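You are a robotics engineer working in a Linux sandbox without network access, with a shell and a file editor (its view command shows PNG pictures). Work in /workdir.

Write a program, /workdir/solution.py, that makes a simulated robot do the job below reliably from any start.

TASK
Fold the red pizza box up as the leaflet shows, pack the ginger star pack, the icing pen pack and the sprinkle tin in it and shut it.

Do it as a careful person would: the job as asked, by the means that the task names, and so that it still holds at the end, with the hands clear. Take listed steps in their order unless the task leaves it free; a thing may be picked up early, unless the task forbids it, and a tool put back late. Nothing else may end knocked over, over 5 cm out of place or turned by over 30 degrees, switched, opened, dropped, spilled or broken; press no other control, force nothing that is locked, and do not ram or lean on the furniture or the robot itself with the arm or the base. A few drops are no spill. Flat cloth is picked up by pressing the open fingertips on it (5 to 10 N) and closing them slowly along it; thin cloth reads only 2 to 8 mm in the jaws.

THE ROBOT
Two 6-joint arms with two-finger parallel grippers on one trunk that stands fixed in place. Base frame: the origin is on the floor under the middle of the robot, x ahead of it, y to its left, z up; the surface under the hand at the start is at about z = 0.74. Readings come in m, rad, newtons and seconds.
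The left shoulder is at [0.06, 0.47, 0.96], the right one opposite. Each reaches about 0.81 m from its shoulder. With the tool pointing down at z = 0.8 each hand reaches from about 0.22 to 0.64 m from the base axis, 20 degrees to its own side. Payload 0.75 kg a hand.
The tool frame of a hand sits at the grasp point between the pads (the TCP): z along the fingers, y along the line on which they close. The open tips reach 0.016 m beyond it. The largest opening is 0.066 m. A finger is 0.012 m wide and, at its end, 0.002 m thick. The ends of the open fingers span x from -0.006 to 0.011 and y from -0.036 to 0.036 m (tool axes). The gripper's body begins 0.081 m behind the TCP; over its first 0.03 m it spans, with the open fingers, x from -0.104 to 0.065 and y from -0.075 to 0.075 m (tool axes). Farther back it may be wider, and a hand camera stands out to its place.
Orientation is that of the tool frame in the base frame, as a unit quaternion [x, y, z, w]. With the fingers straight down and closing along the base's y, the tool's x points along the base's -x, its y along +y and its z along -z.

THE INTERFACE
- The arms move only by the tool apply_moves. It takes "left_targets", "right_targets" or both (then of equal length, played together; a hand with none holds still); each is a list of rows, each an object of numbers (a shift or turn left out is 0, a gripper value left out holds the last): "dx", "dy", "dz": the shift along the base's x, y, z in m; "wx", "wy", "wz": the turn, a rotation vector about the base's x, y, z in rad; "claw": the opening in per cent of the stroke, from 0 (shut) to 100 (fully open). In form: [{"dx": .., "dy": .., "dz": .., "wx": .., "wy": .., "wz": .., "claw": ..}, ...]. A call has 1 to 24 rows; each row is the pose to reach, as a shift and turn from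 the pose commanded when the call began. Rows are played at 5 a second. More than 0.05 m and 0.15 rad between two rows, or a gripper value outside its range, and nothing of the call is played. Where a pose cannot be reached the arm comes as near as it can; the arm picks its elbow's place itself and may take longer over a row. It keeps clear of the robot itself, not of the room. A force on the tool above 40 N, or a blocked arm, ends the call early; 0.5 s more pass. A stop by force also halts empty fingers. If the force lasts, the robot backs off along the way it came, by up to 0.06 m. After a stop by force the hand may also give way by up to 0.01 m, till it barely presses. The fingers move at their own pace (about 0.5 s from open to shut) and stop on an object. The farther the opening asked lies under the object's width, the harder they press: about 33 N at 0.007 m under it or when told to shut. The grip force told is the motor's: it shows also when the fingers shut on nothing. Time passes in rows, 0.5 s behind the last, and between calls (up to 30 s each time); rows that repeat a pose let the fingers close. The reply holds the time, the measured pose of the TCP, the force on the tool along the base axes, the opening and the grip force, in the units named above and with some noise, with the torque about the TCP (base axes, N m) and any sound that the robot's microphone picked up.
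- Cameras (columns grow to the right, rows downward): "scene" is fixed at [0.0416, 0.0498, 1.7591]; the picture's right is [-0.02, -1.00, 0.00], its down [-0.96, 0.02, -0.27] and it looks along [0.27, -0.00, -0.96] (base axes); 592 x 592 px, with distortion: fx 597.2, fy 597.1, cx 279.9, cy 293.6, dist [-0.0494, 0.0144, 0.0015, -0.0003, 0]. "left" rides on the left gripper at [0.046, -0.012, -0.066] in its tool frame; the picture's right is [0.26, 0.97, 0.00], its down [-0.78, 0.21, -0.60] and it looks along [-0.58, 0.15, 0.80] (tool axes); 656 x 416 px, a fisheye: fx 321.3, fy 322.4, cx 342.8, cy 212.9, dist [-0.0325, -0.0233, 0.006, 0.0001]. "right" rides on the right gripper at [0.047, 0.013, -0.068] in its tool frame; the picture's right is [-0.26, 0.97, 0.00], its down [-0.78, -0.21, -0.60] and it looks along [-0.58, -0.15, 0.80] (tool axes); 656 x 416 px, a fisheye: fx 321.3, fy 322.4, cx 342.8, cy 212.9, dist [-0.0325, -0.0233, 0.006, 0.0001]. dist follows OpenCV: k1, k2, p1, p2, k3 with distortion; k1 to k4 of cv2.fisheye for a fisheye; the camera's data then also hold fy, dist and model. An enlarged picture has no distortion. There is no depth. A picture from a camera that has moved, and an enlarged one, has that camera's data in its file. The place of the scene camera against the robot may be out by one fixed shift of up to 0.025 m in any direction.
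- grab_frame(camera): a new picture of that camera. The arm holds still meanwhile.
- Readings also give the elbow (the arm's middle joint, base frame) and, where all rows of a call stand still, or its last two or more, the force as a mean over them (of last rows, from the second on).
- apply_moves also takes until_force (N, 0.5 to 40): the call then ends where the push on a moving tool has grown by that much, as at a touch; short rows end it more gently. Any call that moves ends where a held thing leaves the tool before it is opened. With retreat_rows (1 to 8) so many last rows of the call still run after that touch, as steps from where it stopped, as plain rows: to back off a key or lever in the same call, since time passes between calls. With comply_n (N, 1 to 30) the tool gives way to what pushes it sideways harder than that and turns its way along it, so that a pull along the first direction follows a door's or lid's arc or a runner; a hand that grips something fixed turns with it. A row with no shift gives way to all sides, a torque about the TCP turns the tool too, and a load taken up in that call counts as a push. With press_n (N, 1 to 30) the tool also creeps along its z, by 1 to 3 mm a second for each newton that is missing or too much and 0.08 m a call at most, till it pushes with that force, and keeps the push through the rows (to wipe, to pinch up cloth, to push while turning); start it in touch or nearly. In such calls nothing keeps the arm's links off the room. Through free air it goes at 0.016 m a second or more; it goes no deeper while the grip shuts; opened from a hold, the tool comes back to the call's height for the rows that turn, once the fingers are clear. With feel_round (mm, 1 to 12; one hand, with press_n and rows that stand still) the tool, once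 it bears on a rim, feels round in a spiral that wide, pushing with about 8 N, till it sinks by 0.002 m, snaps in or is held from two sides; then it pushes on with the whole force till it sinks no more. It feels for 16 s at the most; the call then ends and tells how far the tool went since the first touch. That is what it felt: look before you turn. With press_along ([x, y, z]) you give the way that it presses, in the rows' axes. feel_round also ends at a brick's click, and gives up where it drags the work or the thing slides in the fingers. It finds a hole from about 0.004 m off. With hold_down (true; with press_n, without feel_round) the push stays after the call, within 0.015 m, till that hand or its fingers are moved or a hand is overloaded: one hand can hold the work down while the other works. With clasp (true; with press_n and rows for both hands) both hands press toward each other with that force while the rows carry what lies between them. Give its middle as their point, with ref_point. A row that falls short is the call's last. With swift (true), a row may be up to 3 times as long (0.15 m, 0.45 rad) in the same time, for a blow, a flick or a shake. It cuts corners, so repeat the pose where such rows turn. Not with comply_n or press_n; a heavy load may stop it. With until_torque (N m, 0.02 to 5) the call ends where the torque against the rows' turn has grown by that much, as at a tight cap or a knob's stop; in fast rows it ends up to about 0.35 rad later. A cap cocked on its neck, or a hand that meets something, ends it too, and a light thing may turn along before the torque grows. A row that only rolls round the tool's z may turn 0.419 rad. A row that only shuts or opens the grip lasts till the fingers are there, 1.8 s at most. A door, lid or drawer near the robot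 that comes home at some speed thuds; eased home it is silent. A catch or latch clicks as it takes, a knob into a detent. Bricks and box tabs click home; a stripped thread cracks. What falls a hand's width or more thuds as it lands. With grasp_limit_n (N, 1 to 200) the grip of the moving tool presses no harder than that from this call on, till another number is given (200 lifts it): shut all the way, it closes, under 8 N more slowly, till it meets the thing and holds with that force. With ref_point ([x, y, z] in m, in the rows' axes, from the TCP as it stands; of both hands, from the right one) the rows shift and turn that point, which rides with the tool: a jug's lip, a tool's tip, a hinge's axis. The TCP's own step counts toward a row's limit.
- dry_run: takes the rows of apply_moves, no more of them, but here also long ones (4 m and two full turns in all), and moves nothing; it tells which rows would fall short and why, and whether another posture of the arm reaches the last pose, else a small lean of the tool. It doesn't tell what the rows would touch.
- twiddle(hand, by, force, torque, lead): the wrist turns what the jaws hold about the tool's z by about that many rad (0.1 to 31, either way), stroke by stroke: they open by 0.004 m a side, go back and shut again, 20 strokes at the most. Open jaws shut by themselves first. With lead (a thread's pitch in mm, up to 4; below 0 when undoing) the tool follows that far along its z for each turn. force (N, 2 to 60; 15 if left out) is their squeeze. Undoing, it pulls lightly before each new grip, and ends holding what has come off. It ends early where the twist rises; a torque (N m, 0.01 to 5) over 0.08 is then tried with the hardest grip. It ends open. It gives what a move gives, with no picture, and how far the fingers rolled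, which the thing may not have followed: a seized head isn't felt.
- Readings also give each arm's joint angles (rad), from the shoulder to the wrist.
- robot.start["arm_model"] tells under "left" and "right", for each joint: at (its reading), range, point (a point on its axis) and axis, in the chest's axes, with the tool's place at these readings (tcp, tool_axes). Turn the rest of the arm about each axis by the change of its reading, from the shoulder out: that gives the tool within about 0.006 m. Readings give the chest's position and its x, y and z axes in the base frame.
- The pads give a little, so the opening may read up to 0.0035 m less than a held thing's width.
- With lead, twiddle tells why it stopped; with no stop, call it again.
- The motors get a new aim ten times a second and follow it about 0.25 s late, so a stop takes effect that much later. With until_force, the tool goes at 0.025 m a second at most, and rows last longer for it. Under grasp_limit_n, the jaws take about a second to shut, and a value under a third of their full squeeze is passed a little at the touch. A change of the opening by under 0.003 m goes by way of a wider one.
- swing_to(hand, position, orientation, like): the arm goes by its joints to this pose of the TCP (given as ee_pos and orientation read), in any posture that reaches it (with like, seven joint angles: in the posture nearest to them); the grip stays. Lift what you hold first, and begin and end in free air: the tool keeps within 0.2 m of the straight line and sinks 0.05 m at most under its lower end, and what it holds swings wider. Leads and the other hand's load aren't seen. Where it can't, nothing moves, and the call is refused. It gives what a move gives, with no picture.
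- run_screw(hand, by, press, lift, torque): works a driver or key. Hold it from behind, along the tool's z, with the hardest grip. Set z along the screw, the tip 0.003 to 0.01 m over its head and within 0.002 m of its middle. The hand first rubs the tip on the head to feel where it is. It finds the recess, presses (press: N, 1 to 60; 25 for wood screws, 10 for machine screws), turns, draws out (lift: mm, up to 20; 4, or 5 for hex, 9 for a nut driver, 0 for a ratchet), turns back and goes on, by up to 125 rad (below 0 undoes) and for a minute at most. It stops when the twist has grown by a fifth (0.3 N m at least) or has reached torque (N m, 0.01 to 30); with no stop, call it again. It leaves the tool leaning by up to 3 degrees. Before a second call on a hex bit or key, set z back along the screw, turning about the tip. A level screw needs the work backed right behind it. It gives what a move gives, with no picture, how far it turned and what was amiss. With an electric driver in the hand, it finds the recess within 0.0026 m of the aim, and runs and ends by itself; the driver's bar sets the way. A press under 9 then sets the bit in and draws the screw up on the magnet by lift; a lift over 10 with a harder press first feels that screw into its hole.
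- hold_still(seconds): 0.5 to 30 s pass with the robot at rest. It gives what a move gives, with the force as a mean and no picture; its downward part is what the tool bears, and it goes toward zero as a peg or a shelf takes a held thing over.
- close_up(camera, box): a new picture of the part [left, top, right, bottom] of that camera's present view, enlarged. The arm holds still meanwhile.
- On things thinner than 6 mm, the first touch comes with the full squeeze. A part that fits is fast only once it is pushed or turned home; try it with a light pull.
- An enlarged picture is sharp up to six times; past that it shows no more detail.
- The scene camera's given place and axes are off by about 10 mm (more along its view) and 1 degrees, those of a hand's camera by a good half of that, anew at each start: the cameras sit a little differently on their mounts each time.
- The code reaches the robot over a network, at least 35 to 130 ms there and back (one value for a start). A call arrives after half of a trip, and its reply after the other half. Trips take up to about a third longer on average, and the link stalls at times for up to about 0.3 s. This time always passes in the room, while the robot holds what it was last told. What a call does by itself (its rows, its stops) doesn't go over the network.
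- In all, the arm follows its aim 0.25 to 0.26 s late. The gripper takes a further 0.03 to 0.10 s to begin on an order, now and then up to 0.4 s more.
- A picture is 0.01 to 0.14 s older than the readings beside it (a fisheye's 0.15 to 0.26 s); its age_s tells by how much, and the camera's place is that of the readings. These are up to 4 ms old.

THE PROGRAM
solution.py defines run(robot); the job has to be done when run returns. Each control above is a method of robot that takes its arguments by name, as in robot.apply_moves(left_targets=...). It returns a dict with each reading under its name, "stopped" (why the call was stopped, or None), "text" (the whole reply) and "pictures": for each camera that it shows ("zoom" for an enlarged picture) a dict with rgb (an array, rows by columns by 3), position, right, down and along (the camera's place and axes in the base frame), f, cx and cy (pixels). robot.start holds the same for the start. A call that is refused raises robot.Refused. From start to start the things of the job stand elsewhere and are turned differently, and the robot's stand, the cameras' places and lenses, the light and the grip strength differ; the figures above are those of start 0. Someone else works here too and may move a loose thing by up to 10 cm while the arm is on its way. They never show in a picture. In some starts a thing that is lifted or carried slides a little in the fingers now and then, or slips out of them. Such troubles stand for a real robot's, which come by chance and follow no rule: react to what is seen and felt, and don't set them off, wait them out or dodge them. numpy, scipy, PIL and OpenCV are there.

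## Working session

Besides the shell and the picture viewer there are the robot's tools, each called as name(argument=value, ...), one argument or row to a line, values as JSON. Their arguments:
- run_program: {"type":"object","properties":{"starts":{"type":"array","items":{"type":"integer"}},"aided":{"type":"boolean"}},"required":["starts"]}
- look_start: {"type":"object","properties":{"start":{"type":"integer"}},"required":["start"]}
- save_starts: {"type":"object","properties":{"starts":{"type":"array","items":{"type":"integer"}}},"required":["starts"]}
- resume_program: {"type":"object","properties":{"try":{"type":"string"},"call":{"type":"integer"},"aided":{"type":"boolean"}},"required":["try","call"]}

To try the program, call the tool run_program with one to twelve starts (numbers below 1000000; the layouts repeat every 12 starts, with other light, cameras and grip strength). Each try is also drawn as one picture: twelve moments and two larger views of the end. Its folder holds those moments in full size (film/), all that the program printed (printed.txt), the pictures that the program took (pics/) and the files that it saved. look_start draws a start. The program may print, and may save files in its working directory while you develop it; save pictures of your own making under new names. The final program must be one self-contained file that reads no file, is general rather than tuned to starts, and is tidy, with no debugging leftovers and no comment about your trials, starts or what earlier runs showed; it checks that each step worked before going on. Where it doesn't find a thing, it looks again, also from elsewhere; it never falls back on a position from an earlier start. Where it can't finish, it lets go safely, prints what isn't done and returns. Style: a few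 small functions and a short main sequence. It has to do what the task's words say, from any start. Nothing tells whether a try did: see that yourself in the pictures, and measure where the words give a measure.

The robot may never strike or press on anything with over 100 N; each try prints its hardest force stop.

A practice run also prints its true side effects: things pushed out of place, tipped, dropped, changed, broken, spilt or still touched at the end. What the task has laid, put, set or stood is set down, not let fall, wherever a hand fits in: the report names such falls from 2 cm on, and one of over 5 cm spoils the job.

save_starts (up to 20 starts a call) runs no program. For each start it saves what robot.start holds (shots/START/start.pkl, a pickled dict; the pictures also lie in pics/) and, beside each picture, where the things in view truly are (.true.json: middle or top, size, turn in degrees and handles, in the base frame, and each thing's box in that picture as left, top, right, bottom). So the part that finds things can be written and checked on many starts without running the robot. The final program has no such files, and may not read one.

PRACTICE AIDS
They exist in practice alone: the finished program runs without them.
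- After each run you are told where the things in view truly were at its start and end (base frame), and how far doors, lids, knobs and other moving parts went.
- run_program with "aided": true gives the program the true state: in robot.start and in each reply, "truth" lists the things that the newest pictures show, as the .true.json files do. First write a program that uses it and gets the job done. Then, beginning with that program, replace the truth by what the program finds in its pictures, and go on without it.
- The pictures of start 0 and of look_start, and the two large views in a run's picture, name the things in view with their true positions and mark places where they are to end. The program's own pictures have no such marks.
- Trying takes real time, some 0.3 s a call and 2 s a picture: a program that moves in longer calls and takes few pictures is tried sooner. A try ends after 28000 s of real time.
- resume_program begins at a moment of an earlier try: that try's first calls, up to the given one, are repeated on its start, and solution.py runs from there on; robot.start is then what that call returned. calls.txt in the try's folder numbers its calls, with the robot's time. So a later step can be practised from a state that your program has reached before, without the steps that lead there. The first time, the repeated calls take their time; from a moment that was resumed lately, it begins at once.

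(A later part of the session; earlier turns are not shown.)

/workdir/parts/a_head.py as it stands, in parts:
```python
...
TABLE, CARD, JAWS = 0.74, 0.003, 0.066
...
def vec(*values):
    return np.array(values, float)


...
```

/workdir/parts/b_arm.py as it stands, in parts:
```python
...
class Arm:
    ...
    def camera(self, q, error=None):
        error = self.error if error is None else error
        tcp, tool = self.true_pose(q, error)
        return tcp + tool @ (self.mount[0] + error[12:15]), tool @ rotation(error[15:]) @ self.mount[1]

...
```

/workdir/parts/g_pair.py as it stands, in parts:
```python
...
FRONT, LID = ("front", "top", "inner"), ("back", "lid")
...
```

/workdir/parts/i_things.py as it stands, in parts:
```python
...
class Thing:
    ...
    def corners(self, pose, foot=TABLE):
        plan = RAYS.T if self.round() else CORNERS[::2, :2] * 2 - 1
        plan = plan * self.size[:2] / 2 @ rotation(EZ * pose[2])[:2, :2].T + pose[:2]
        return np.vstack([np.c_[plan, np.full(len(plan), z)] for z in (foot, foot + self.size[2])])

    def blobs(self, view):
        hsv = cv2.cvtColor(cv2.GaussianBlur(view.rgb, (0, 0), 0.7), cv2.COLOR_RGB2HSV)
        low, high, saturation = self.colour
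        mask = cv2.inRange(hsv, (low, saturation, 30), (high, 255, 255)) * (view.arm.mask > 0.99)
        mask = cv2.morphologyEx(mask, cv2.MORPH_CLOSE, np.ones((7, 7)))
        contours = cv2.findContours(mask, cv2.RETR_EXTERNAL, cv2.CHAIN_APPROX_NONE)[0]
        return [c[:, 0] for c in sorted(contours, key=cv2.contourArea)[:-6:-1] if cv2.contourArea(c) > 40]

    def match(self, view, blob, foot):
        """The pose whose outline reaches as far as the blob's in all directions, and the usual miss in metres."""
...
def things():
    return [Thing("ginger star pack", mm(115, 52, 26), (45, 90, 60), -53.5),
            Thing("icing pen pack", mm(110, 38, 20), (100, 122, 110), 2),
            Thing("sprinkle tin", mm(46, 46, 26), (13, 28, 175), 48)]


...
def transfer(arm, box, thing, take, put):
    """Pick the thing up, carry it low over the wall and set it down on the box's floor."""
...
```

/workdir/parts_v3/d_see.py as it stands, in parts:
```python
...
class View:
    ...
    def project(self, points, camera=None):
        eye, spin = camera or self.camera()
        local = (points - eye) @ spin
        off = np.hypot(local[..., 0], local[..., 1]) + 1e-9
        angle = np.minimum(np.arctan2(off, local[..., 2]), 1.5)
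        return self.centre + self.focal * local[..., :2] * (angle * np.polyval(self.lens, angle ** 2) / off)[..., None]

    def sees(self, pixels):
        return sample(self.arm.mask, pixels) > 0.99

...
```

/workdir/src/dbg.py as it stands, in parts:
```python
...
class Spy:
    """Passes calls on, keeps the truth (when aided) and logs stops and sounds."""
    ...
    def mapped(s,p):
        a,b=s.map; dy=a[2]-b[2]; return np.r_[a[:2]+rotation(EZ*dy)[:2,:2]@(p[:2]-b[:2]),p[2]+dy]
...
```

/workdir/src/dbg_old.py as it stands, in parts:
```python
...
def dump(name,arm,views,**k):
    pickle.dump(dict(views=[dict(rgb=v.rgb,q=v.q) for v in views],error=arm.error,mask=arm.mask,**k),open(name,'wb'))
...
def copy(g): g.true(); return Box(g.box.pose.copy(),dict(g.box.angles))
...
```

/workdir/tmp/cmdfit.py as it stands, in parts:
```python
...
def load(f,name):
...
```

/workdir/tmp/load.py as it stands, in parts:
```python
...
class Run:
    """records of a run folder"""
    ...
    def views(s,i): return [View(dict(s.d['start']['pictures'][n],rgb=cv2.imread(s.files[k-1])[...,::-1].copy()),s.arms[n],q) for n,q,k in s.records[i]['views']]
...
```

```bash
cd /workdir; ls runs/048_start28 runs/048_start28/film
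```

```text
runs/048_start28:
calls.txt
film
film.png
log.txt
pics
printed.txt
records.pkl
solution.py

runs/048_start28/film:
00_0s.png
01_56s.png
02_131s.png
03_199s.png
04_320s.png
05_494s.png
06_760s.png
07_992s.png
08_1236s.png
09_1445s.png
10_1782s.png
11_2112s.png
Run 043: DWELL matters (8 s at 147 -> rest 85; quick 160 -> 86). Hard side press bends ears back -33 (then finger lands on them). New ear stroke OK 6/7 (jam = outer finger hits side end; more clearance). Tilt+prop scoop works, top breaks first; hand-over must open with small lean (outer finger dragged chain). Scoop hand hits items if box y>-.04. Lid push+tuck works; back wall stays up. carry only if side>=75.
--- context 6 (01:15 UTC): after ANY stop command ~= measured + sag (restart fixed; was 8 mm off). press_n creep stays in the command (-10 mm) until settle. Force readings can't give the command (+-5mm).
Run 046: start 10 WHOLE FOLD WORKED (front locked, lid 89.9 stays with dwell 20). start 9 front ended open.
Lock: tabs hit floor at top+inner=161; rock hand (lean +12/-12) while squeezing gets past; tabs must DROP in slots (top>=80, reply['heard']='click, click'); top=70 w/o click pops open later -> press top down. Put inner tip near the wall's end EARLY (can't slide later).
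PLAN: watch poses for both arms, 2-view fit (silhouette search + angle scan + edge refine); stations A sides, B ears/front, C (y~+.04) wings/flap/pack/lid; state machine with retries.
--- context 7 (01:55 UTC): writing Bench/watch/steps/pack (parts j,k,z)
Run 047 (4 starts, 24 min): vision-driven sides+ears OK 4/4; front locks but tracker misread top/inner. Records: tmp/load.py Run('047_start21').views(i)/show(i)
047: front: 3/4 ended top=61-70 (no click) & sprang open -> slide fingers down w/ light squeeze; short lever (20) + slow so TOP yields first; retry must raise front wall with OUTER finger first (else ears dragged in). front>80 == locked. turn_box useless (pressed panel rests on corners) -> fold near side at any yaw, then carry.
```

```bash
cd /workdir; for s in 30 36 25 31; do echo "== $s"; sed -n '/^pack ginger/,$p' runs/048_start$s/log.txt | cut -c1-400; done
```

```text
== 30
pack ginger star pack #40 err(-1 -1 -1) [saw 0 0.607 0.323 0.972] #41 err(-0 -1 -0) [saw 0 0.608 0.324 0.986] [lies 162 270 200 324] [c 0.6]
transfer
     gripped  | l [216 261   9] e[ 1  1 -3] w50 G20 F[11 -2 -1]  true [217. 260.] z13 yaw56 tilt0
     carried  | l [  0 -57  48] e[-1 -1  1] w50 G20 F[ 1  0 -4]  true [ -1. -56.] z53 yaw0 tilt0
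     set ear--=86 ear+-=85 | l [ -3 -54  11] e[-4  2 -4] w50 G21 F[-6  6  1]  true [ -4. -53.] z17 yaw0 tilt1 #42 err(0 -2 -0) [saw 0 0.392 0.00668 0.0123] [lies -62 53 -78 -26] => #43 t1866 q0.85 395 59 1  | T  | err [ 0 -3  0] ear--=7 top=-9 ear+-=5 flap=4 ear++=6

pack icing pen pack #44 err(0 -1 1) [saw 0 0.466 0.298 2.61] #45 err(-0 -1 0) [saw 0 0.466 0.298 2.6] [lies 18 131 193 284]
transfer
     gripped  | l [ 71 235   4] e[-2 -1 -2] w37 G31 F[ 6 -2  1]  true [ 72. 236.] z10 yaw-32 tilt0
     carried  | l [ 0 -1 43] e[0 0 2] w37 G31 F[-1  1 -3]  true [1. 1.] z49 yaw0 tilt1
     set  | l [-1  1  7] e[-1  2 -2] w37 G31 F[-3  4  5]  true [0. 3.] z13 yaw-1 tilt1 #46 err(1 -2 -0) [saw 0 0.396 0.0636 -0.0108] [lies -54 57 -16 25] => #47 t1912 q0.87 395 57 1  | T ear--=81 ear+-=82 | err [ 0 -4  0] ear--=7 top=-9 ear+-=5 ear++=6

pack sprinkle tin #48 [saw 1] #49 err(-0 -1 0) [saw 0 0.343 0.277 0.564] #50 err(2 -2 0) [saw 0 0.346 0.276 0.313] [lies -69 -23 196 242]
transfer
     gripped  | l [-48 217  12] e[-2  1  0] w45 G30 F[-1  0  2]  true [-49. 218.] z13 yaw25 tilt0
     carried  | l [ 0 44 48] e[0 0 1] w45 G30 F[ 6 -4 -2]  true [ 1. 45.] z50 yaw-66 tilt0
     set  | l [ 1 48 21] e[1 1 6] w44 G29 F[-2  5 11]  true [ 2. 46.] z25 yaw-61 tilt30 #51 err(3 -2 0) [saw 0 0.4 0.103 2.55] [lies -18 28 23 68] => #52 t1968 q0.85 395 55 1  | T  | err [ 0 -3  0] ear--=7 top=-10 ear+-=5 flap=4 ear++=6
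lift_lid [c 0.5]
     lifted lid=23 | r [   1 -232  171] e[ 0 -1  1] w2 G33 F[ -8 -10  -2] => #53 t2033 q0.85 396 57 1 back=-1 lid=6 | T back=1 lid=4 | err [ 1 -3  0] ear--=6 top=-10 ear+-=4 ear++=6
lift_lid [c -0]
     lifted lid=28 | r [   2 -216  182] e[1 1 2] w2 G33 F[ -6 -10  -2] => #54 t2114 q0.84 396 58 1 back=1 lid=7 | T back=2 lid=6 | err [ 0 -3  0] ear--=6 top=-10 ear+-=4 flap=4 ear++=6
close_lid
     ajar lid=15 | r [ -5 -72  58] e[-6  2 -5] w51 G0 F[-1 -1 -2]
     tucked  | l [ 0 63 67] e[-1  0  0] w26 G0 F[ 1 -1  2]
     shut  | l [-1 71 56] e[-1  3  0] w26 G1 F[ 0 -3 15] => #55 t2226 q0.77 396 58 1 back=-7 lid=33 | T back=3 lid=16 | err [ 1 -3  0] ear--=6 back=-11 ear-+=-4 lid=17 top=-11 ear+-=4 flap=4 ear++=6
close_lid
     ajar  | r [ -6 -71  58] e[-7  3 -5] w51 G0 F[ 0 -1 -2]
     tucked  | l [ 0 62 67] e[0 0 1] w26 G0 F[0 0 2]
     shut  | l [-1 71 56] e[-2  3  0] w26 G1 F[ 0 -2 15] => #56 t2336 q0.69 395 59 1 back=24 lid=8 | T back=4 lid=18 | err [ 0 -3  0] ear--=6 back=20 wing-=5 ear-+=-4 lid=-10 top=-11 ear+-=4 flap=4 wing+=6 ear++=6
close_lid
     ajar lid=22 | r [ -6 -72  60] e[-6  3 -4] w52 G0 F[ 0  1 -3]
     tucked  | l [ 1 63 68] e[0 0 1] w26 G0 F[ 1 -1  2]
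     shut  | l [-1 70 56] e[-1  3  0] w26 G1 F[ 0 -2 15] => #57 t2443 q0.76 396 61 2 back=16 lid=16 | T back=4 lid=22 | err [ 0 -3  0] ear--=5 back=11 ear-+=-4 lid=-6 top=-11 flap=4 wing+=5 ear++=6

END t2465 real2078 ear--=82 side-=89 back=4 wing-=87 ear-+=90 lid=22 front=90 top=89 ear+-=82 side+=89 inner=90 flap=82 wing+=82 ear++=90 true [ -4. -59.] z16 yaw-1 tilt0 true [-1.  4.] z13 yaw-1 tilt0 true [ 1. 48.] z25 yaw-62 tilt28
== 36
pack ginger star pack #45 err(-2 -1 0) [saw 0 0.549 0.274 2.96] #46 err(1 -1 -1) [saw 0 0.552 0.275 2.93] [lies 95 218 174 249] [c 0.6]
transfer
     gripped  | l [156 210  10] e[-1  0 -2] w51 G21 F[ 2 -1  2]  true [156. 211.] z13 yaw-12 tilt0 <REFUSED row 1 steps farther than a row can; nothing moved> <REFUSED row 1 steps farther than a row can; nothing moved>
     carried side-=91 side+=91 | l [  0 -20   8] e[0 0 0] w51 G28 F[-5  8 17]  true [  1. -20.] z16 yaw1 tilt0
     set  | l [  0 -26   6] e[ 4  5 -9] w51 G25 F[-2  7 21]  true [  1. -25.] z16 yaw0 tilt0 #47 err(11 -1 0) [saw 0 0.412 0.0112 0.0239] [lies -43 74 -79 -24] => #48 t1979 q0.89 400 33 0  | T  | err [ 0 -3  0] ear++=6
carry_box => #49 t2024 q0.86 393 60 1  | T  | err [ 0 -3  0] ear--=4 ear++=6

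pack icing pen pack #50 err(-0 -1 -2) [saw 0 0.319 0.274 1.4] #51 err(3 -2 2) [saw 0 0.322 0.274 1.47] [lies -93 -44 157 271]
transfer
     gripped  | l [-68 211   7] e[2 0 1] w37 G32 F[-1  1  1]  true [-70. 211.] z10 yaw82 tilt0
     carried  | l [ 0 -1 41] e[0 0 0] w37 G33 F[ 7 -8 -4]  true [-1. -1.] z45 yaw-1 tilt1
     set  | l [ 3 -4 34] e[ 4 -5 25] w37 G32 F[-9 12 28]  true [ 2. -3.] z38 yaw-2 tilt1 #52 [saw 1] #53 [saw 2] #54 err(7 -18 -5) [saw 0 0.402 0.0562 -0.0738] #55 [saw 1] #56 [saw 2] #57 [saw 3] #58 [saw 4] #59 [saw 5] #60 [saw 6] #61 [saw 7] #62 err(7 -19 -4) [saw 0 0.401 0.0559 -0.0491] #63 [saw 1] #64 [saw 2] #65 [saw 3] #66 [saw 4] #67 [saw 5] #68 [saw 6] #69 [saw 7]
EXC Failed('the icing pen pack was not found')

END t2198 real1959 side-=91 front=90 ear-+=90 top=89 side+=91 inner=90 ear--=93 ear++=90 ear+-=91 wing-=86 wing+=84 flap=77 true [  2. -26.] z16 yaw0 tilt0 true [ 1. 15.] z22 yaw0 tilt90 true [-156.  170.] z13 yaw-40 tilt0
== 25
pack ginger star pack #47 err(1 -1 0) [saw 0 0.618 0.355 1.92] #48 err(2 -2 2) [saw 0 0.619 0.354 1.96] [lies 183 274 227 353] [c 0.5]
transfer
     gripped  | l [228 286  11] e[-1 -1 -1] w50 G30 F[0 0 0]  true [228. 289.] z13 yaw-71 tilt0
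     carried side-=92 ear--=75 side+=92 ear+-=72 | l [  2 -57  46] e[ 0  0 -1] w51 G32 F[  7 -10  -3]  true [  3. -56.] z51 yaw0 tilt4
     set  | l [ -1 -55  13] e[-2  2 -2] w51 G34 F[-5  6  3]  true [  1. -53.] z18 yaw0 tilt3 #49 err(2 -1 -0) [saw 0 0.397 0.0105 0.0163] [lies -55 60 -77 -25] => #50 t2015 q0.85 393 62 0  | T  | err [ 1 -3  0] top=-5 ear--=14 ear+-=18 flap=5

pack icing pen pack #51 [saw 1] #52 [saw 2] #53 [saw 3] #54 [saw 4] #55 [saw 5] #56 [saw 6] #57 [saw 7] #58 [saw 8] #59 [saw 9] #60 [saw 10] #61 [saw 11] #62 [saw 12] #63 [saw 13] #64 [saw 14] #65 [saw 15] #66 [saw 16] #67 [saw 17] #68 err(4 1 -4) [saw 0 0.499 0.359 1.33]
EXC Failed('the icing pen pack was not found')

END t2127 real1875 side-=91 ear-+=90 front=90 top=88 ear--=75 inner=91 side+=91 ear++=90 ear+-=72 wing-=85 flap=69 wing+=84 true [  1. -53.] z16 yaw0 tilt0 true [107. 291.] z10 yaw79 tilt0 true [-72. 189.] z13 yaw57 tilt0
== 31
pack ginger star pack #41 [saw 1] #42 err(-4 -1 -9) [saw 0 0.686 0.249 1.15] #43 err(2 -2 2) [saw 0 0.692 0.248 1.34] [lies 257 333 127 251]
pull_in [c 0.4] #44 err(4 -1 -1) [saw 0 0.724 0.328 1.32] #45 err(3 -2 3) [saw 0 0.724 0.326 1.38] [lies 291 364 206 329]
pull_in [c 0.2] #46 err(3 -2 1) [saw 0 0.657 0.342 1.35] [lies 222 298 222 345]
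pull_in #47 err(2 -2 0) [saw 0 0.587 0.359 1.35] [lies 152 228 238 362] [c 0.5]
transfer
     gripped  | l [190 297  12] e[0 0 0] w50 G32 F[10 -2  0]  true [190. 298.] z13 yaw78 tilt0 <REFUSED row 1 steps farther than a row can; nothing moved> <STOP row 2 (left hand): the force on the tool passed its limit at 40 >
     carried side-=91 side+=91 | l [  0 -13   9] e[0 0 0] w51 G33 F[ 2 -2  2]  true [  2. -12.] z17 yaw2 tilt2
     set  | l [ -2 -46  12] e[ 1  2 -3] w51 G32 F[-1  4  5]  true [ -1. -45.] z18 yaw1 tilt5 #48 err(1 -1 0) [saw 0 0.399 0.00674 0.0216] [lies -56 60 -79 -25] => #49 t2061 q0.88 399 50 -0  | T ear--=90 | err [ 0 -3  0] ear--=5 top=-7 ear+-=5 ear++=4 flap=4

pack icing pen pack #50 err(2 -1 3) [saw 0 0.539 0.272 2.26] #51 err(-0 -4 -3) [saw 0 0.537 0.269 2.17] [lies 91 185 163 275]
transfer
     gripped  | l [140 216   6] e[1 1 0] w37 G33 F[-6  3  1]  true [140. 219.] z10 yaw-53 tilt0
     carried  | l [ 0 -1 41] e[-1  0  0] w37 G32 F[ 0 -1 -4]  true [ 3. -0.] z44 yaw2 tilt1
     set  | l [ 5 -5 33] e[ 5 -6 24] w37 G32 F[-7  7 24]  true [ 7. -3.] z37 yaw1 tilt4 #52 [saw 1] #53 [saw 2] #54 err(1 -4 -1) [saw 0 0.409 0.0448 -0.00198] #55 err(2 -1 -0) [saw 0 0.409 0.0482 0.0112] [lies -45 65 -22 18]
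transfer <STOP row 2 (left hand): the force on the tool passed its limit at 43 > #56 err(1 -1 -0) [saw 0 0.415 0.0387 -0.00514] [lies -39 71 -31 8]
transfer <STOP row 4 (left hand): the force on the tool passed its limit at 40 > #57 [saw 1] #58 err(7 -3 -0) [saw 0 0.426 0.0316 -0.00321] [lies -28 82 -38 0]
transfer <STOP row 2 (left hand): the force on the tool passed its limit at 40 > #59 [saw 1] #60 err(3 -2 -0) [saw 0 0.429 0.0261 -0.00193] [lies -25 85 -43 -5] [c 0.7]
transfer <STOP row 3 (left hand): the force on the tool passed its limit at 40 > #61 [saw 1] #62 err(4 -2 -1) [saw 0 0.437 0.0171 -0.0212] [lies -18 93 -53 -13] [c 0.6]
transfer <STOP row 3 (left hand): the force on the tool passed its limit at 50 > #63 err(1 -2 -0) [saw 0 0.44 0.00813 -0.0255] [lies -14 97 -63 -22] [c 0]
transfer
     gripped  | l [ 5 12  8] e[-1  1 -1] w37 G32 F[ 4 -6  0]  true [ 7. 13.] z14 yaw-1 tilt0
     carried  | l [-35  52  42] e[ 1 -1  1] w37 G32 F[-2  0  9]  true [-33.  52.] z47 yaw0 tilt22
     set  | l [-32  46  33] e[ 4 -7 24] w37 G32 F[-10   7  36]  true [-31.  46.] z39 yaw0 tilt29 #64 [saw 1] #65 [saw 2] #66 [saw 3] #67 [saw 4] #68 [saw 5] #69 [saw 6] #70 [saw 7] #71 [saw 8] #72 [saw 9] #73 [saw 10] #74 [saw 11] #75 [saw 12] #76 [saw 13] #77 [saw 14] #78 [saw 15] #79 [saw 16] #80 [saw 17] #81 [saw 18]
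EXC Failed('the icing pen pack was not found')

END t2401 real2090 side-=91 ear--=86 ear-+=90 front=90 top=91 inner=89 side+=91 wing-=85 ear+-=87 ear++=90 wing+=90 flap=74 true [  5. -49.] z16 yaw1 tilt0 true [-24.  34.] z13 yaw-0 tilt0 true [-74. 241.] z13 yaw-12 tilt0
```

```bash
cd /workdir
for s in 36 25 26 27 28 30 31; do echo "== $s"; sed -n '/^turn_ear/,/^roll_front/p' runs/048_start$s/log.txt | grep -v '^turn_ear\|^roll' | sed 's/| [lr] \[.*=> #[0-9]* t[0-9]*//; s/| err.*//' | cut -c1-150; done
```

```text
== 36
     swept ear+-=166  q0.93 393 -38 -0 ear+-=91 | T side+=82 ear+-=92 
     swept ear--=166  q0.98 393 -37 -0 ear--=94 | T side-=81 ear--=93 
     swept side+=87 ear++=166  q0.97 392 -38 -0 ear++=96 | T side+=82 ear++=94 
     swept side-=88 ear-+=167  q0.96 392 -39 -0 ear-+=93 | T side-=82 ear-+=92 
== 25
     swept ear+-=167  q0.89 393 -38 -0 ear+-=92 | T side+=81 ear+-=91 
     swept side-=89 ear--=167  q0.91 392 -35 -0 ear--=94 | T side-=81 ear--=93 
     swept side+=87 ear++=166  q0.91 391 -37 -0 ear++=93 | T side+=82 ear++=91 
     swept side-=88 ear-+=167  q0.88 390 -38 -0 ear-+=94 | T side-=82 ear-+=92 
== 26
     swept ear+-=167  q0.94 395 -36 -1 ear+-=94 | T side+=82 ear+-=94 
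     swept side-=89 ear--=167  q0.93 394 -34 -0 ear--=94 | T side-=81 ear--=94 
     swept side+=88 ear++=166  q0.94 395 -34 -0 ear++=93 | T side+=82 ear++=91 
     swept side-=87 ear-+=167  q0.92 395 -34 -1 ear-+=96 | T side-=81 ear-+=94 
== 27
     swept ear+-=166  q0.90 394 -42 -1 ear+-=91 | T side+=83 ear+-=91 
     swept side-=91 ear--=165  q0.88 393 -41 -0 ear--=90 | T side-=82 ear--=90 
     swept ear++=167 side+=86  q0.89 393 -40 -0 ear++=94 | T ear++=92 side+=82 
     swept side-=70  q0.96 389 -42 1 ear-+=-13 | T ear-+=-11 
     swept ear-+=166 side-=91  q0.93 388 -45 1 ear-+=94 | T ear-+=91 side-=83 
== 28
     swept ear+-=165  q0.95 392 -38 -0 ear+-=90 | T ear+-=90 side+=83 
     swept side-=90 ear--=166  q0.96 391 -35 0 ear--=91 | T side-=81 ear--=90 
     swept ear++=166 side+=86  q0.96 389 -37 0 ear++=92 | T ear++=91 side+=84 
     swept side-=90 ear-+=168  q0.95 389 -38 -0 ear-+=95 | T side-=81 ear-+=93 
== 30
     swept ear+-=165  q0.88 395 -37 -0 ear+-=91 | T ear+-=90 side+=82 
     swept ear--=166 side-=91  q0.93 394 -34 -0 ear--=93 | T ear--=91 side-=82 
     swept ear++=168  q0.88 392 -37 -0 ear++=96 | T ear++=94 
     swept side-=91 ear-+=166  q0.89 391 -38 -0 ear-+=93 | T side-=82 ear-+=91 
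== 31
     swept ear+-=166  q0.88 395 -40 -0 ear+-=94 | T side+=83 ear+-=93 
     swept side-=90 ear--=166  q0.91 394 -39 -0 ear--=95 | T side-=81 ear--=92 
     swept ear++=168  q0.91 392 -41 -0 ear++=94 | T ear++=92 
     swept side-=92 ear-+=167  q0.87 392 -42 -1 ear-+=94 | T side-=82 ear-+=92 
```

```bash
cd /workdir; sed -n '/^roll_front/,$p' runs/048_start26/log.txt | cut -c1-170 | head -42;  for s in 25 36; do echo == $s; sed -n '/^roll_front/,/^raise_flap/p' runs/048_start$s/log.txt | cut -c1-170 | head -22; done
```

```text
roll_frontcarry_box [c 0.6]
     front side-=84 front=91 ear-+=98 top=55 inner=9 ear++=98 | l [-2 70 57] e[-3 -2 -3] w45 G1 F[-1  3 -1]
     front top=60 inner=33 | l [-2 69 49] e[-3  1 -4] w40 G0 F[-5  8  9]
     front ear-+=94 top=56 side+=85 inner=63 ear++=94 | l [ 0 69 43] e[-2  1 -3] w36 G1 F[-5  7  6]
     front top=59 inner=88 | l [ 0 73 26] e[-1  1 -5] w30 G2 F[ 3 -3  4]
     front side-=88 ear-+=90 top=63 side+=88 inner=117 ear++=90 | l [ 1 83 23] e[0 0 1] w9 G11 F[ 3 -3  2]
     squeezed  | l [ 1 83 23] e[0 0 1] w8 G23 F[ 4 -4  0]
     slid  | l [ 1 83 19] e[ 0  0 -2] w8 G19 F[ 6 -7  7]
     slid  | l [ 1 83 15] e[ 0  0 -6] w8 G19 F[  6 -10  13]
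     opened  | l [-5 88  3] e[ -6   6 -12] w20 G0 F[-5  6  9] => #21 t1017 q0.93 392 -35 -1 front=53 top=15 inner=90 | T side-=85 front=52 top=35 inner=70 | err  ear-+=7 
roll_front [c 0.6]
     front front=86 | l [ 2 67 68] e[2 3 0] w66 G0 F[-5  6  2]
     front side-=91 front=64 ear-+=102 top=0 inner=118 ear++=101 | l [-6 80 38] e[ -5  10 -15] w46 G29 F[-5  8  1]
     front front=77 ear-+=117 inner=114 ear++=106 | l [-4 72 39] e[-3  3 -7] w45 G28 F[-7 10  2]
     front front=81 ear-+=121 inner=111 ear++=91 | l [-4 70 32] e[-2 -2  1] w46 G30 F[ 1 -2 11]
     front front=78 ear-+=116 top=3 | l [-4 73 32] e[ -2 -10  10] w46 G29 F[ 4 -8  5]
     squeezed  | l [-4 73 32] e[ -2 -10  10] w46 G30 F[ 4 -6  2]
     opened side-=85 front=75 ear-+=94 top=13 inner=71 | l [-4 73 33] e[0 0 2] w52 G0 F[-4 10  1] => #22 t1082 q0.91 394 -36 -2 front=53 top=9 inner=73 | T front=52 top=1
roll_front [c 0.5]
     front front=85 top=16 | l [ 2 67 67] e[ 2  3 -1] w66 G1 F[-5  7  2]
     front top=26 inner=90 | l [-5 73 43] e[ -5   4 -10] w39 G2 F[-4  7  3]
     front ear-+=89 top=30 inner=97 | l [-5 71 38] e[-5  2 -7] w39 G1 F[-1  4  3]
     front front=90 top=35 inner=114 | l [-2 74 26] e[-2  2 -5] w28 G3 F[ 3 -4  5]
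     front top=55 inner=122 | l [-2 82 24] e[-1 -1  2] w10 G14 F[ 3 -3  2]
     squeezed top=58 | l [-2 83 24] e[-1  0  2] w8 G24 F[ 4 -5  1]
     slid inner=120 | l [-2 83 20] e[-1  0 -2] w8 G17 F[ 4 -6  8]
     slid  | l [-2 83 15] e[-1  0 -6] w8 G17 F[ 8 -9 12]
     opened  | l [-8 88  4] e[ -7   6 -12] w20 G0 F[-5  7  7] => #23 t1158 q0.94 394 -37 -2 front=54 top=5 inner=98 | T front=52 top=33 inner=72 | err  ear-+=7 top=-28 in
roll_front [c 0.6]
     front front=83 | l [ 3 68 66] e[ 2  5 -2] w66 G0 F[-5  7  2]
     front top=36 inner=83 | l [-5 73 41] e[ -6   5 -12] w38 G2 F[-2  5  3]
     front front=86 top=40 inner=89 | l [-6 71 36] e[-7  2 -9] w39 G0 F[-5  8  2]
     front front=90 top=44 inner=105 | l [-3 74 25] e[-3  2 -7] w29 G2 F[ 2 -2  2]
     front top=56 inner=121 | l [-2 83 23] e[-2  0  1] w9 G11 F[ 3 -5  1]
     squeezed  | l [-3 83 23] e[-2  1  1] w8 G20 F[ 2 -4 -2]
     slid top=60 | l [-3 83 19] e[-2  1 -2] w8 G17 F[ 5 -8  7]
     slid inner=119 | l [-4 84 15] e[-2  1 -6] w8 G19 F[ 6 -9 12]
     opened  | l [-9 87  4] e[ -7   5 -12] w20 G0 F[ 3 -2  9] => #24 t1232 q0.93 394 -36 -2 front=53 top=15 inner=90 | T front=52 top=33 inner=72 | err  ear-+=7 top=-18 i
roll_front [c 0.6]
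     front front=85 | l [ 5 67 68] e[4 3 0] w66 G0 F[-4  7  4]
     front front=82 ear-+=94 inner=80 | l [-3 73 44] e[ -3   5 -10] w40 G2 F[-4  7  2]
     front front=89 ear-+=90 top=40 inner=90 | l [-2 71 38] e[-3  2 -8] w34 G2 F[-6  9  2]
== 25
roll_frontcarry_box [c 0.6]
     front side-=85 ear-+=98 front=91 top=53 inner=8 ear++=96 | l [-3 69 59] e[-4 -2 -2] w46 G2 F[-2  2  0]
     front ear-+=101 top=69 inner=22 side+=86 ear++=99 | l [-2 69 49] e[-3  1 -4] w40 G0 F[-4  8  8]
     front ear-+=95 inner=50 ear++=95 | l [-1 69 42] e[-1  1 -4] w36 G1 F[-4  8  6]
     front side-=88 top=74 inner=67 | l [ 0 72 32] e[0 0 0] w30 G2 F[ 3 -4  0]
     front ear-+=90 top=69 inner=111 side+=88 ear++=90 | l [-1 82 27] e[1 0 5] w8 G19 F[ 3 -3  1]
     squeezed  | l [-1 82 27] e[0 0 5] w8 G19 F[ 3 -3  0]
     slid top=76 inner=104 | l [ 0 82 23] e[1 0 2] w9 G25 F[ 6 -7 11]
     slid top=79 inner=101 | l [ 0 83 20] e[ 1  1 -2] w9 G26 F[  8 -10  15]
     opened  | l [-8 87  5] e[-10   6 -15] w20 G1 F[-2  1  2] => #27 t1265 q0.79 389 -38 -0 front=92 top=54 inner=72 | T front=90 top=76 inner=103 | err  ear-+=4 top=-22 
seat_tabs <HEARD click, click>
     pressed top=89 inner=91 | l [ 2 80 56] e[ 1 -1  0] w50 G0 F[ 1 -2 26] => #28 t1300 q0.81 389 -37 -0 front=90 top=50 inner=71 | T front=90 top=89 inner=90 | err  ear-
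carry_box => #29 t1329 q0.79 395 55 -1  | T  | err [ 0 -2  0] ear--=4 ear+-=5
raise_flap wing+ c0 w52 G10, l2 w45 G0, => #30 t1366 q0.78 398 58 -1 wing+=1 | T wing+=2 | err [ 1 -2  0] ear--=4 ear+-=5
== 36
roll_frontcarry_box [c 0.6]
     front side-=86 front=91 ear-+=101 top=54 inner=8 ear++=98 | l [-3 69 58] e[-2 -1 -2] w46 G2 F[ 1  2 -2]
     front top=68 side+=86 inner=20 | l [-2 69 50] e[-2  2 -3] w40 G1 F[-3  5  5]
     front ear-+=97 top=61 inner=52 | l [ 0 69 45] e[0 1 0] w36 G1 F[-6 11 10]
     front ear-+=91 top=68 inner=67 ear++=91 | l [ 0 72 35] e[0 0 0] w32 G1 F[ 4 -5  2]
     front side-=88 side+=88 inner=112 | l [ 0 82 25] e[2 1 4] w8 G23 F[ 5 -3  4]
     squeezed  | l [ 0 83 25] e[2 1 4] w8 G22 F[ 3 -3  3]
     slid top=72 inner=108 | l [ 0 82 22] e[2 1 0] w9 G18 F[ 6 -8 10]
     slid top=76 inner=104 | l [ 0 82 18] e[ 2  1 -3] w9 G18 F[ 8 -9 16]
     opened  | l [-7 88  3] e[ -8   7 -15] w20 G0 F[-7  6  7] => #26 t1327 q0.92 391 -40 -0 front=94 top=72 inner=72 | T front=90 top=74 inner=105 | err  front=5 inner=-3
seat_tabs <HEARD click, click>
     pressed top=89 inner=90 | l [ 1 81 56] e[0 1 0] w49 G0 F[-1  0 26] => #27 t1361 q0.94 391 -38 -0 front=89 top=59 inner=71 | T front=90 top=89 inner=90 | err  top=-31
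carry_box => #28 t1389 q0.92 393 58 -0  | T  | err [ 0 -2  0] ear++=6
raise_flap wing+ c0 w50 G5, c0 w48 G10, l7 w42 G0, => #29 t1427 q0.88 395 61 -1 wing+=6 | T wing+=7 | err  ear++=6
```

```bash
cd /workdir; cat > tmp/th1.py <<'E'
exec(open('/workdir/tmp/load.py').read())
r=Run('048_start25'); th=things()[1]
ims=[]
for i in (51,52,53,68):
    v=r.views(i)[0]; im=v.rgb[...,::-1].copy()
    for b in th.blobs(v):
        cv2.polylines(im,[b],True,(0,255,255),1); print(i,len(b),th.match(v,b,TABLE))
    ims.append(im)
cv2.imwrite('tmp/m.png',np.vstack([np.hstack(ims[:2]),np.hstack(ims[2:])]))
E
python3 tmp/th1.py
```

```text
51 208 (array([0.5017, 0.3607, 1.2415]), np.float64(0.010387667266864315))
53 317 (array([0.4942, 0.3599, 1.4446]), np.float64(0.004125566335464326))
68 307 (array([0.4985, 0.3591, 1.3283]), np.float64(0.001538867594820222))
```

View /workdir/tmp/m.png

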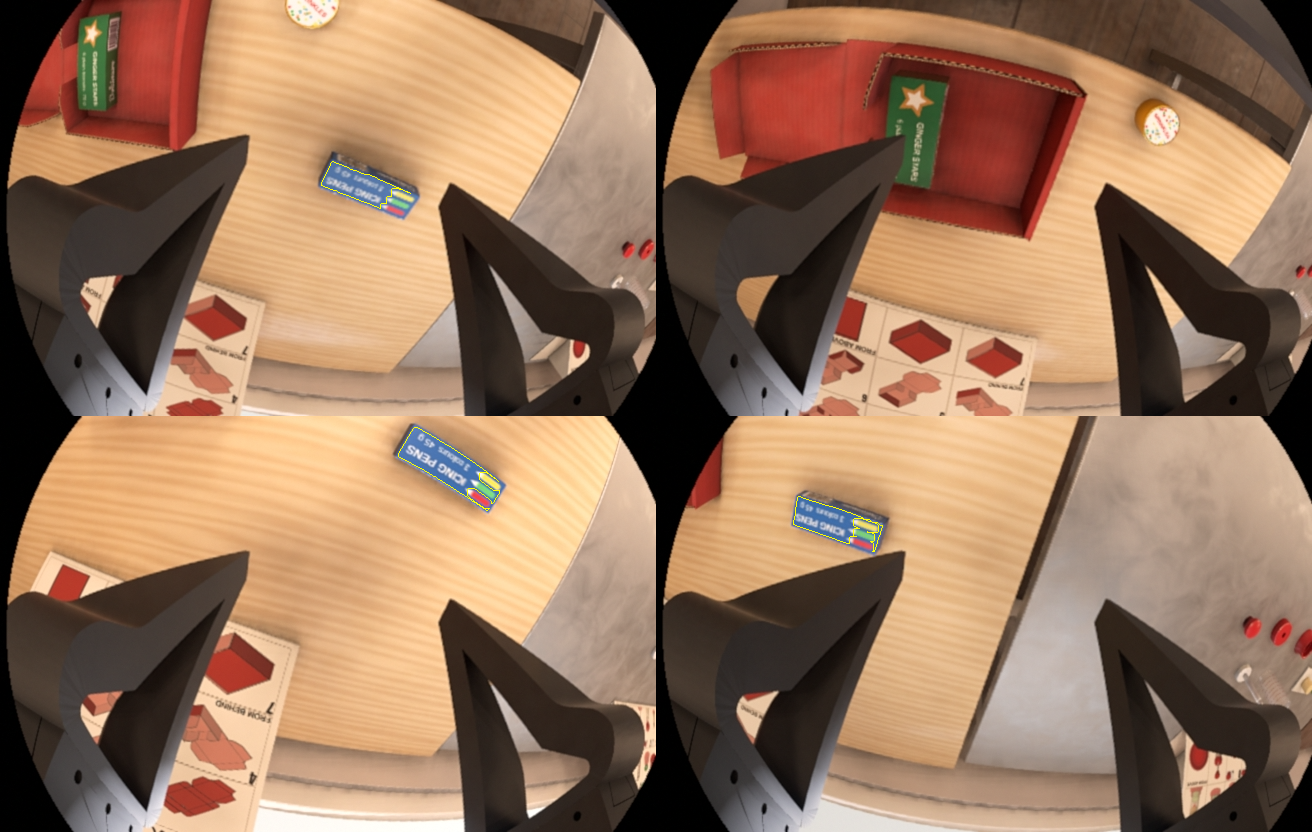

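```bash
cd /workdir; cat > tmp/th2.py <<'E'
exec(open('/workdir/tmp/load.py').read())
import pickle
data=[]
for s in (25,27,28,30,31,36):
    r=Run(f'048_start{s}'); G=Spy.__new__(Spy); G.map=r.d['map']
    for i,rec in enumerate(r.records):
        if 'thing' not in rec: continue
        v=r.views(i)[0]
        for th in things():
            t=rec['T'].get(th.name)
            if not t: continue
            p=G.mapped(vec(*t['centre'][:2],np.radians(t['yaw']))); c=vec(*p[:2],t['centre'][2]); px=v.project(th.corners(p,c[2]-th.size[2]/2))
            data.append(dict(s=s,i=i,name=th.name,pose=p,z=c[2],tilt=t.get('tilt',0),vis=float(v.sees(px).mean()),px=px.mean(0),dist=np.linalg.norm(v.camera()[0]-c),target=rec['thing']==th.name))
pickle.dump(data,open('tmp/things.pkl','wb'))
runs={s:Run(f'048_start{s}') for s in (25,27,28,30,31,36)}
rows=[]
for name in [t.name for t in things()]:
    sel=[d for d in data if d['name']==name and d['vis']>.95 and (d['tilt'] or 0)<5]; sel=sorted(sel,key=lambda d:d['dist'])[:24:3]
    row=[]
    for d in sel:
        im=runs[d['s']].views(d['i'])[0].rgb[...,::-1]; h=55 if 'tin' in name else 110
        row.append(cv2.resize(cv2.getRectSubPix(np.ascontiguousarray(im),(2*h,2*h),tuple(map(float,d['px']))),(200,200),interpolation=cv2.INTER_CUBIC))
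    rows.append(np.hstack(row+[row[0]*0]*(8-len(row))))
cv2.imwrite('tmp/m.png',np.vstack(rows)); print(len(data))
E
python3 tmp/th2.py
```

```text
357
```

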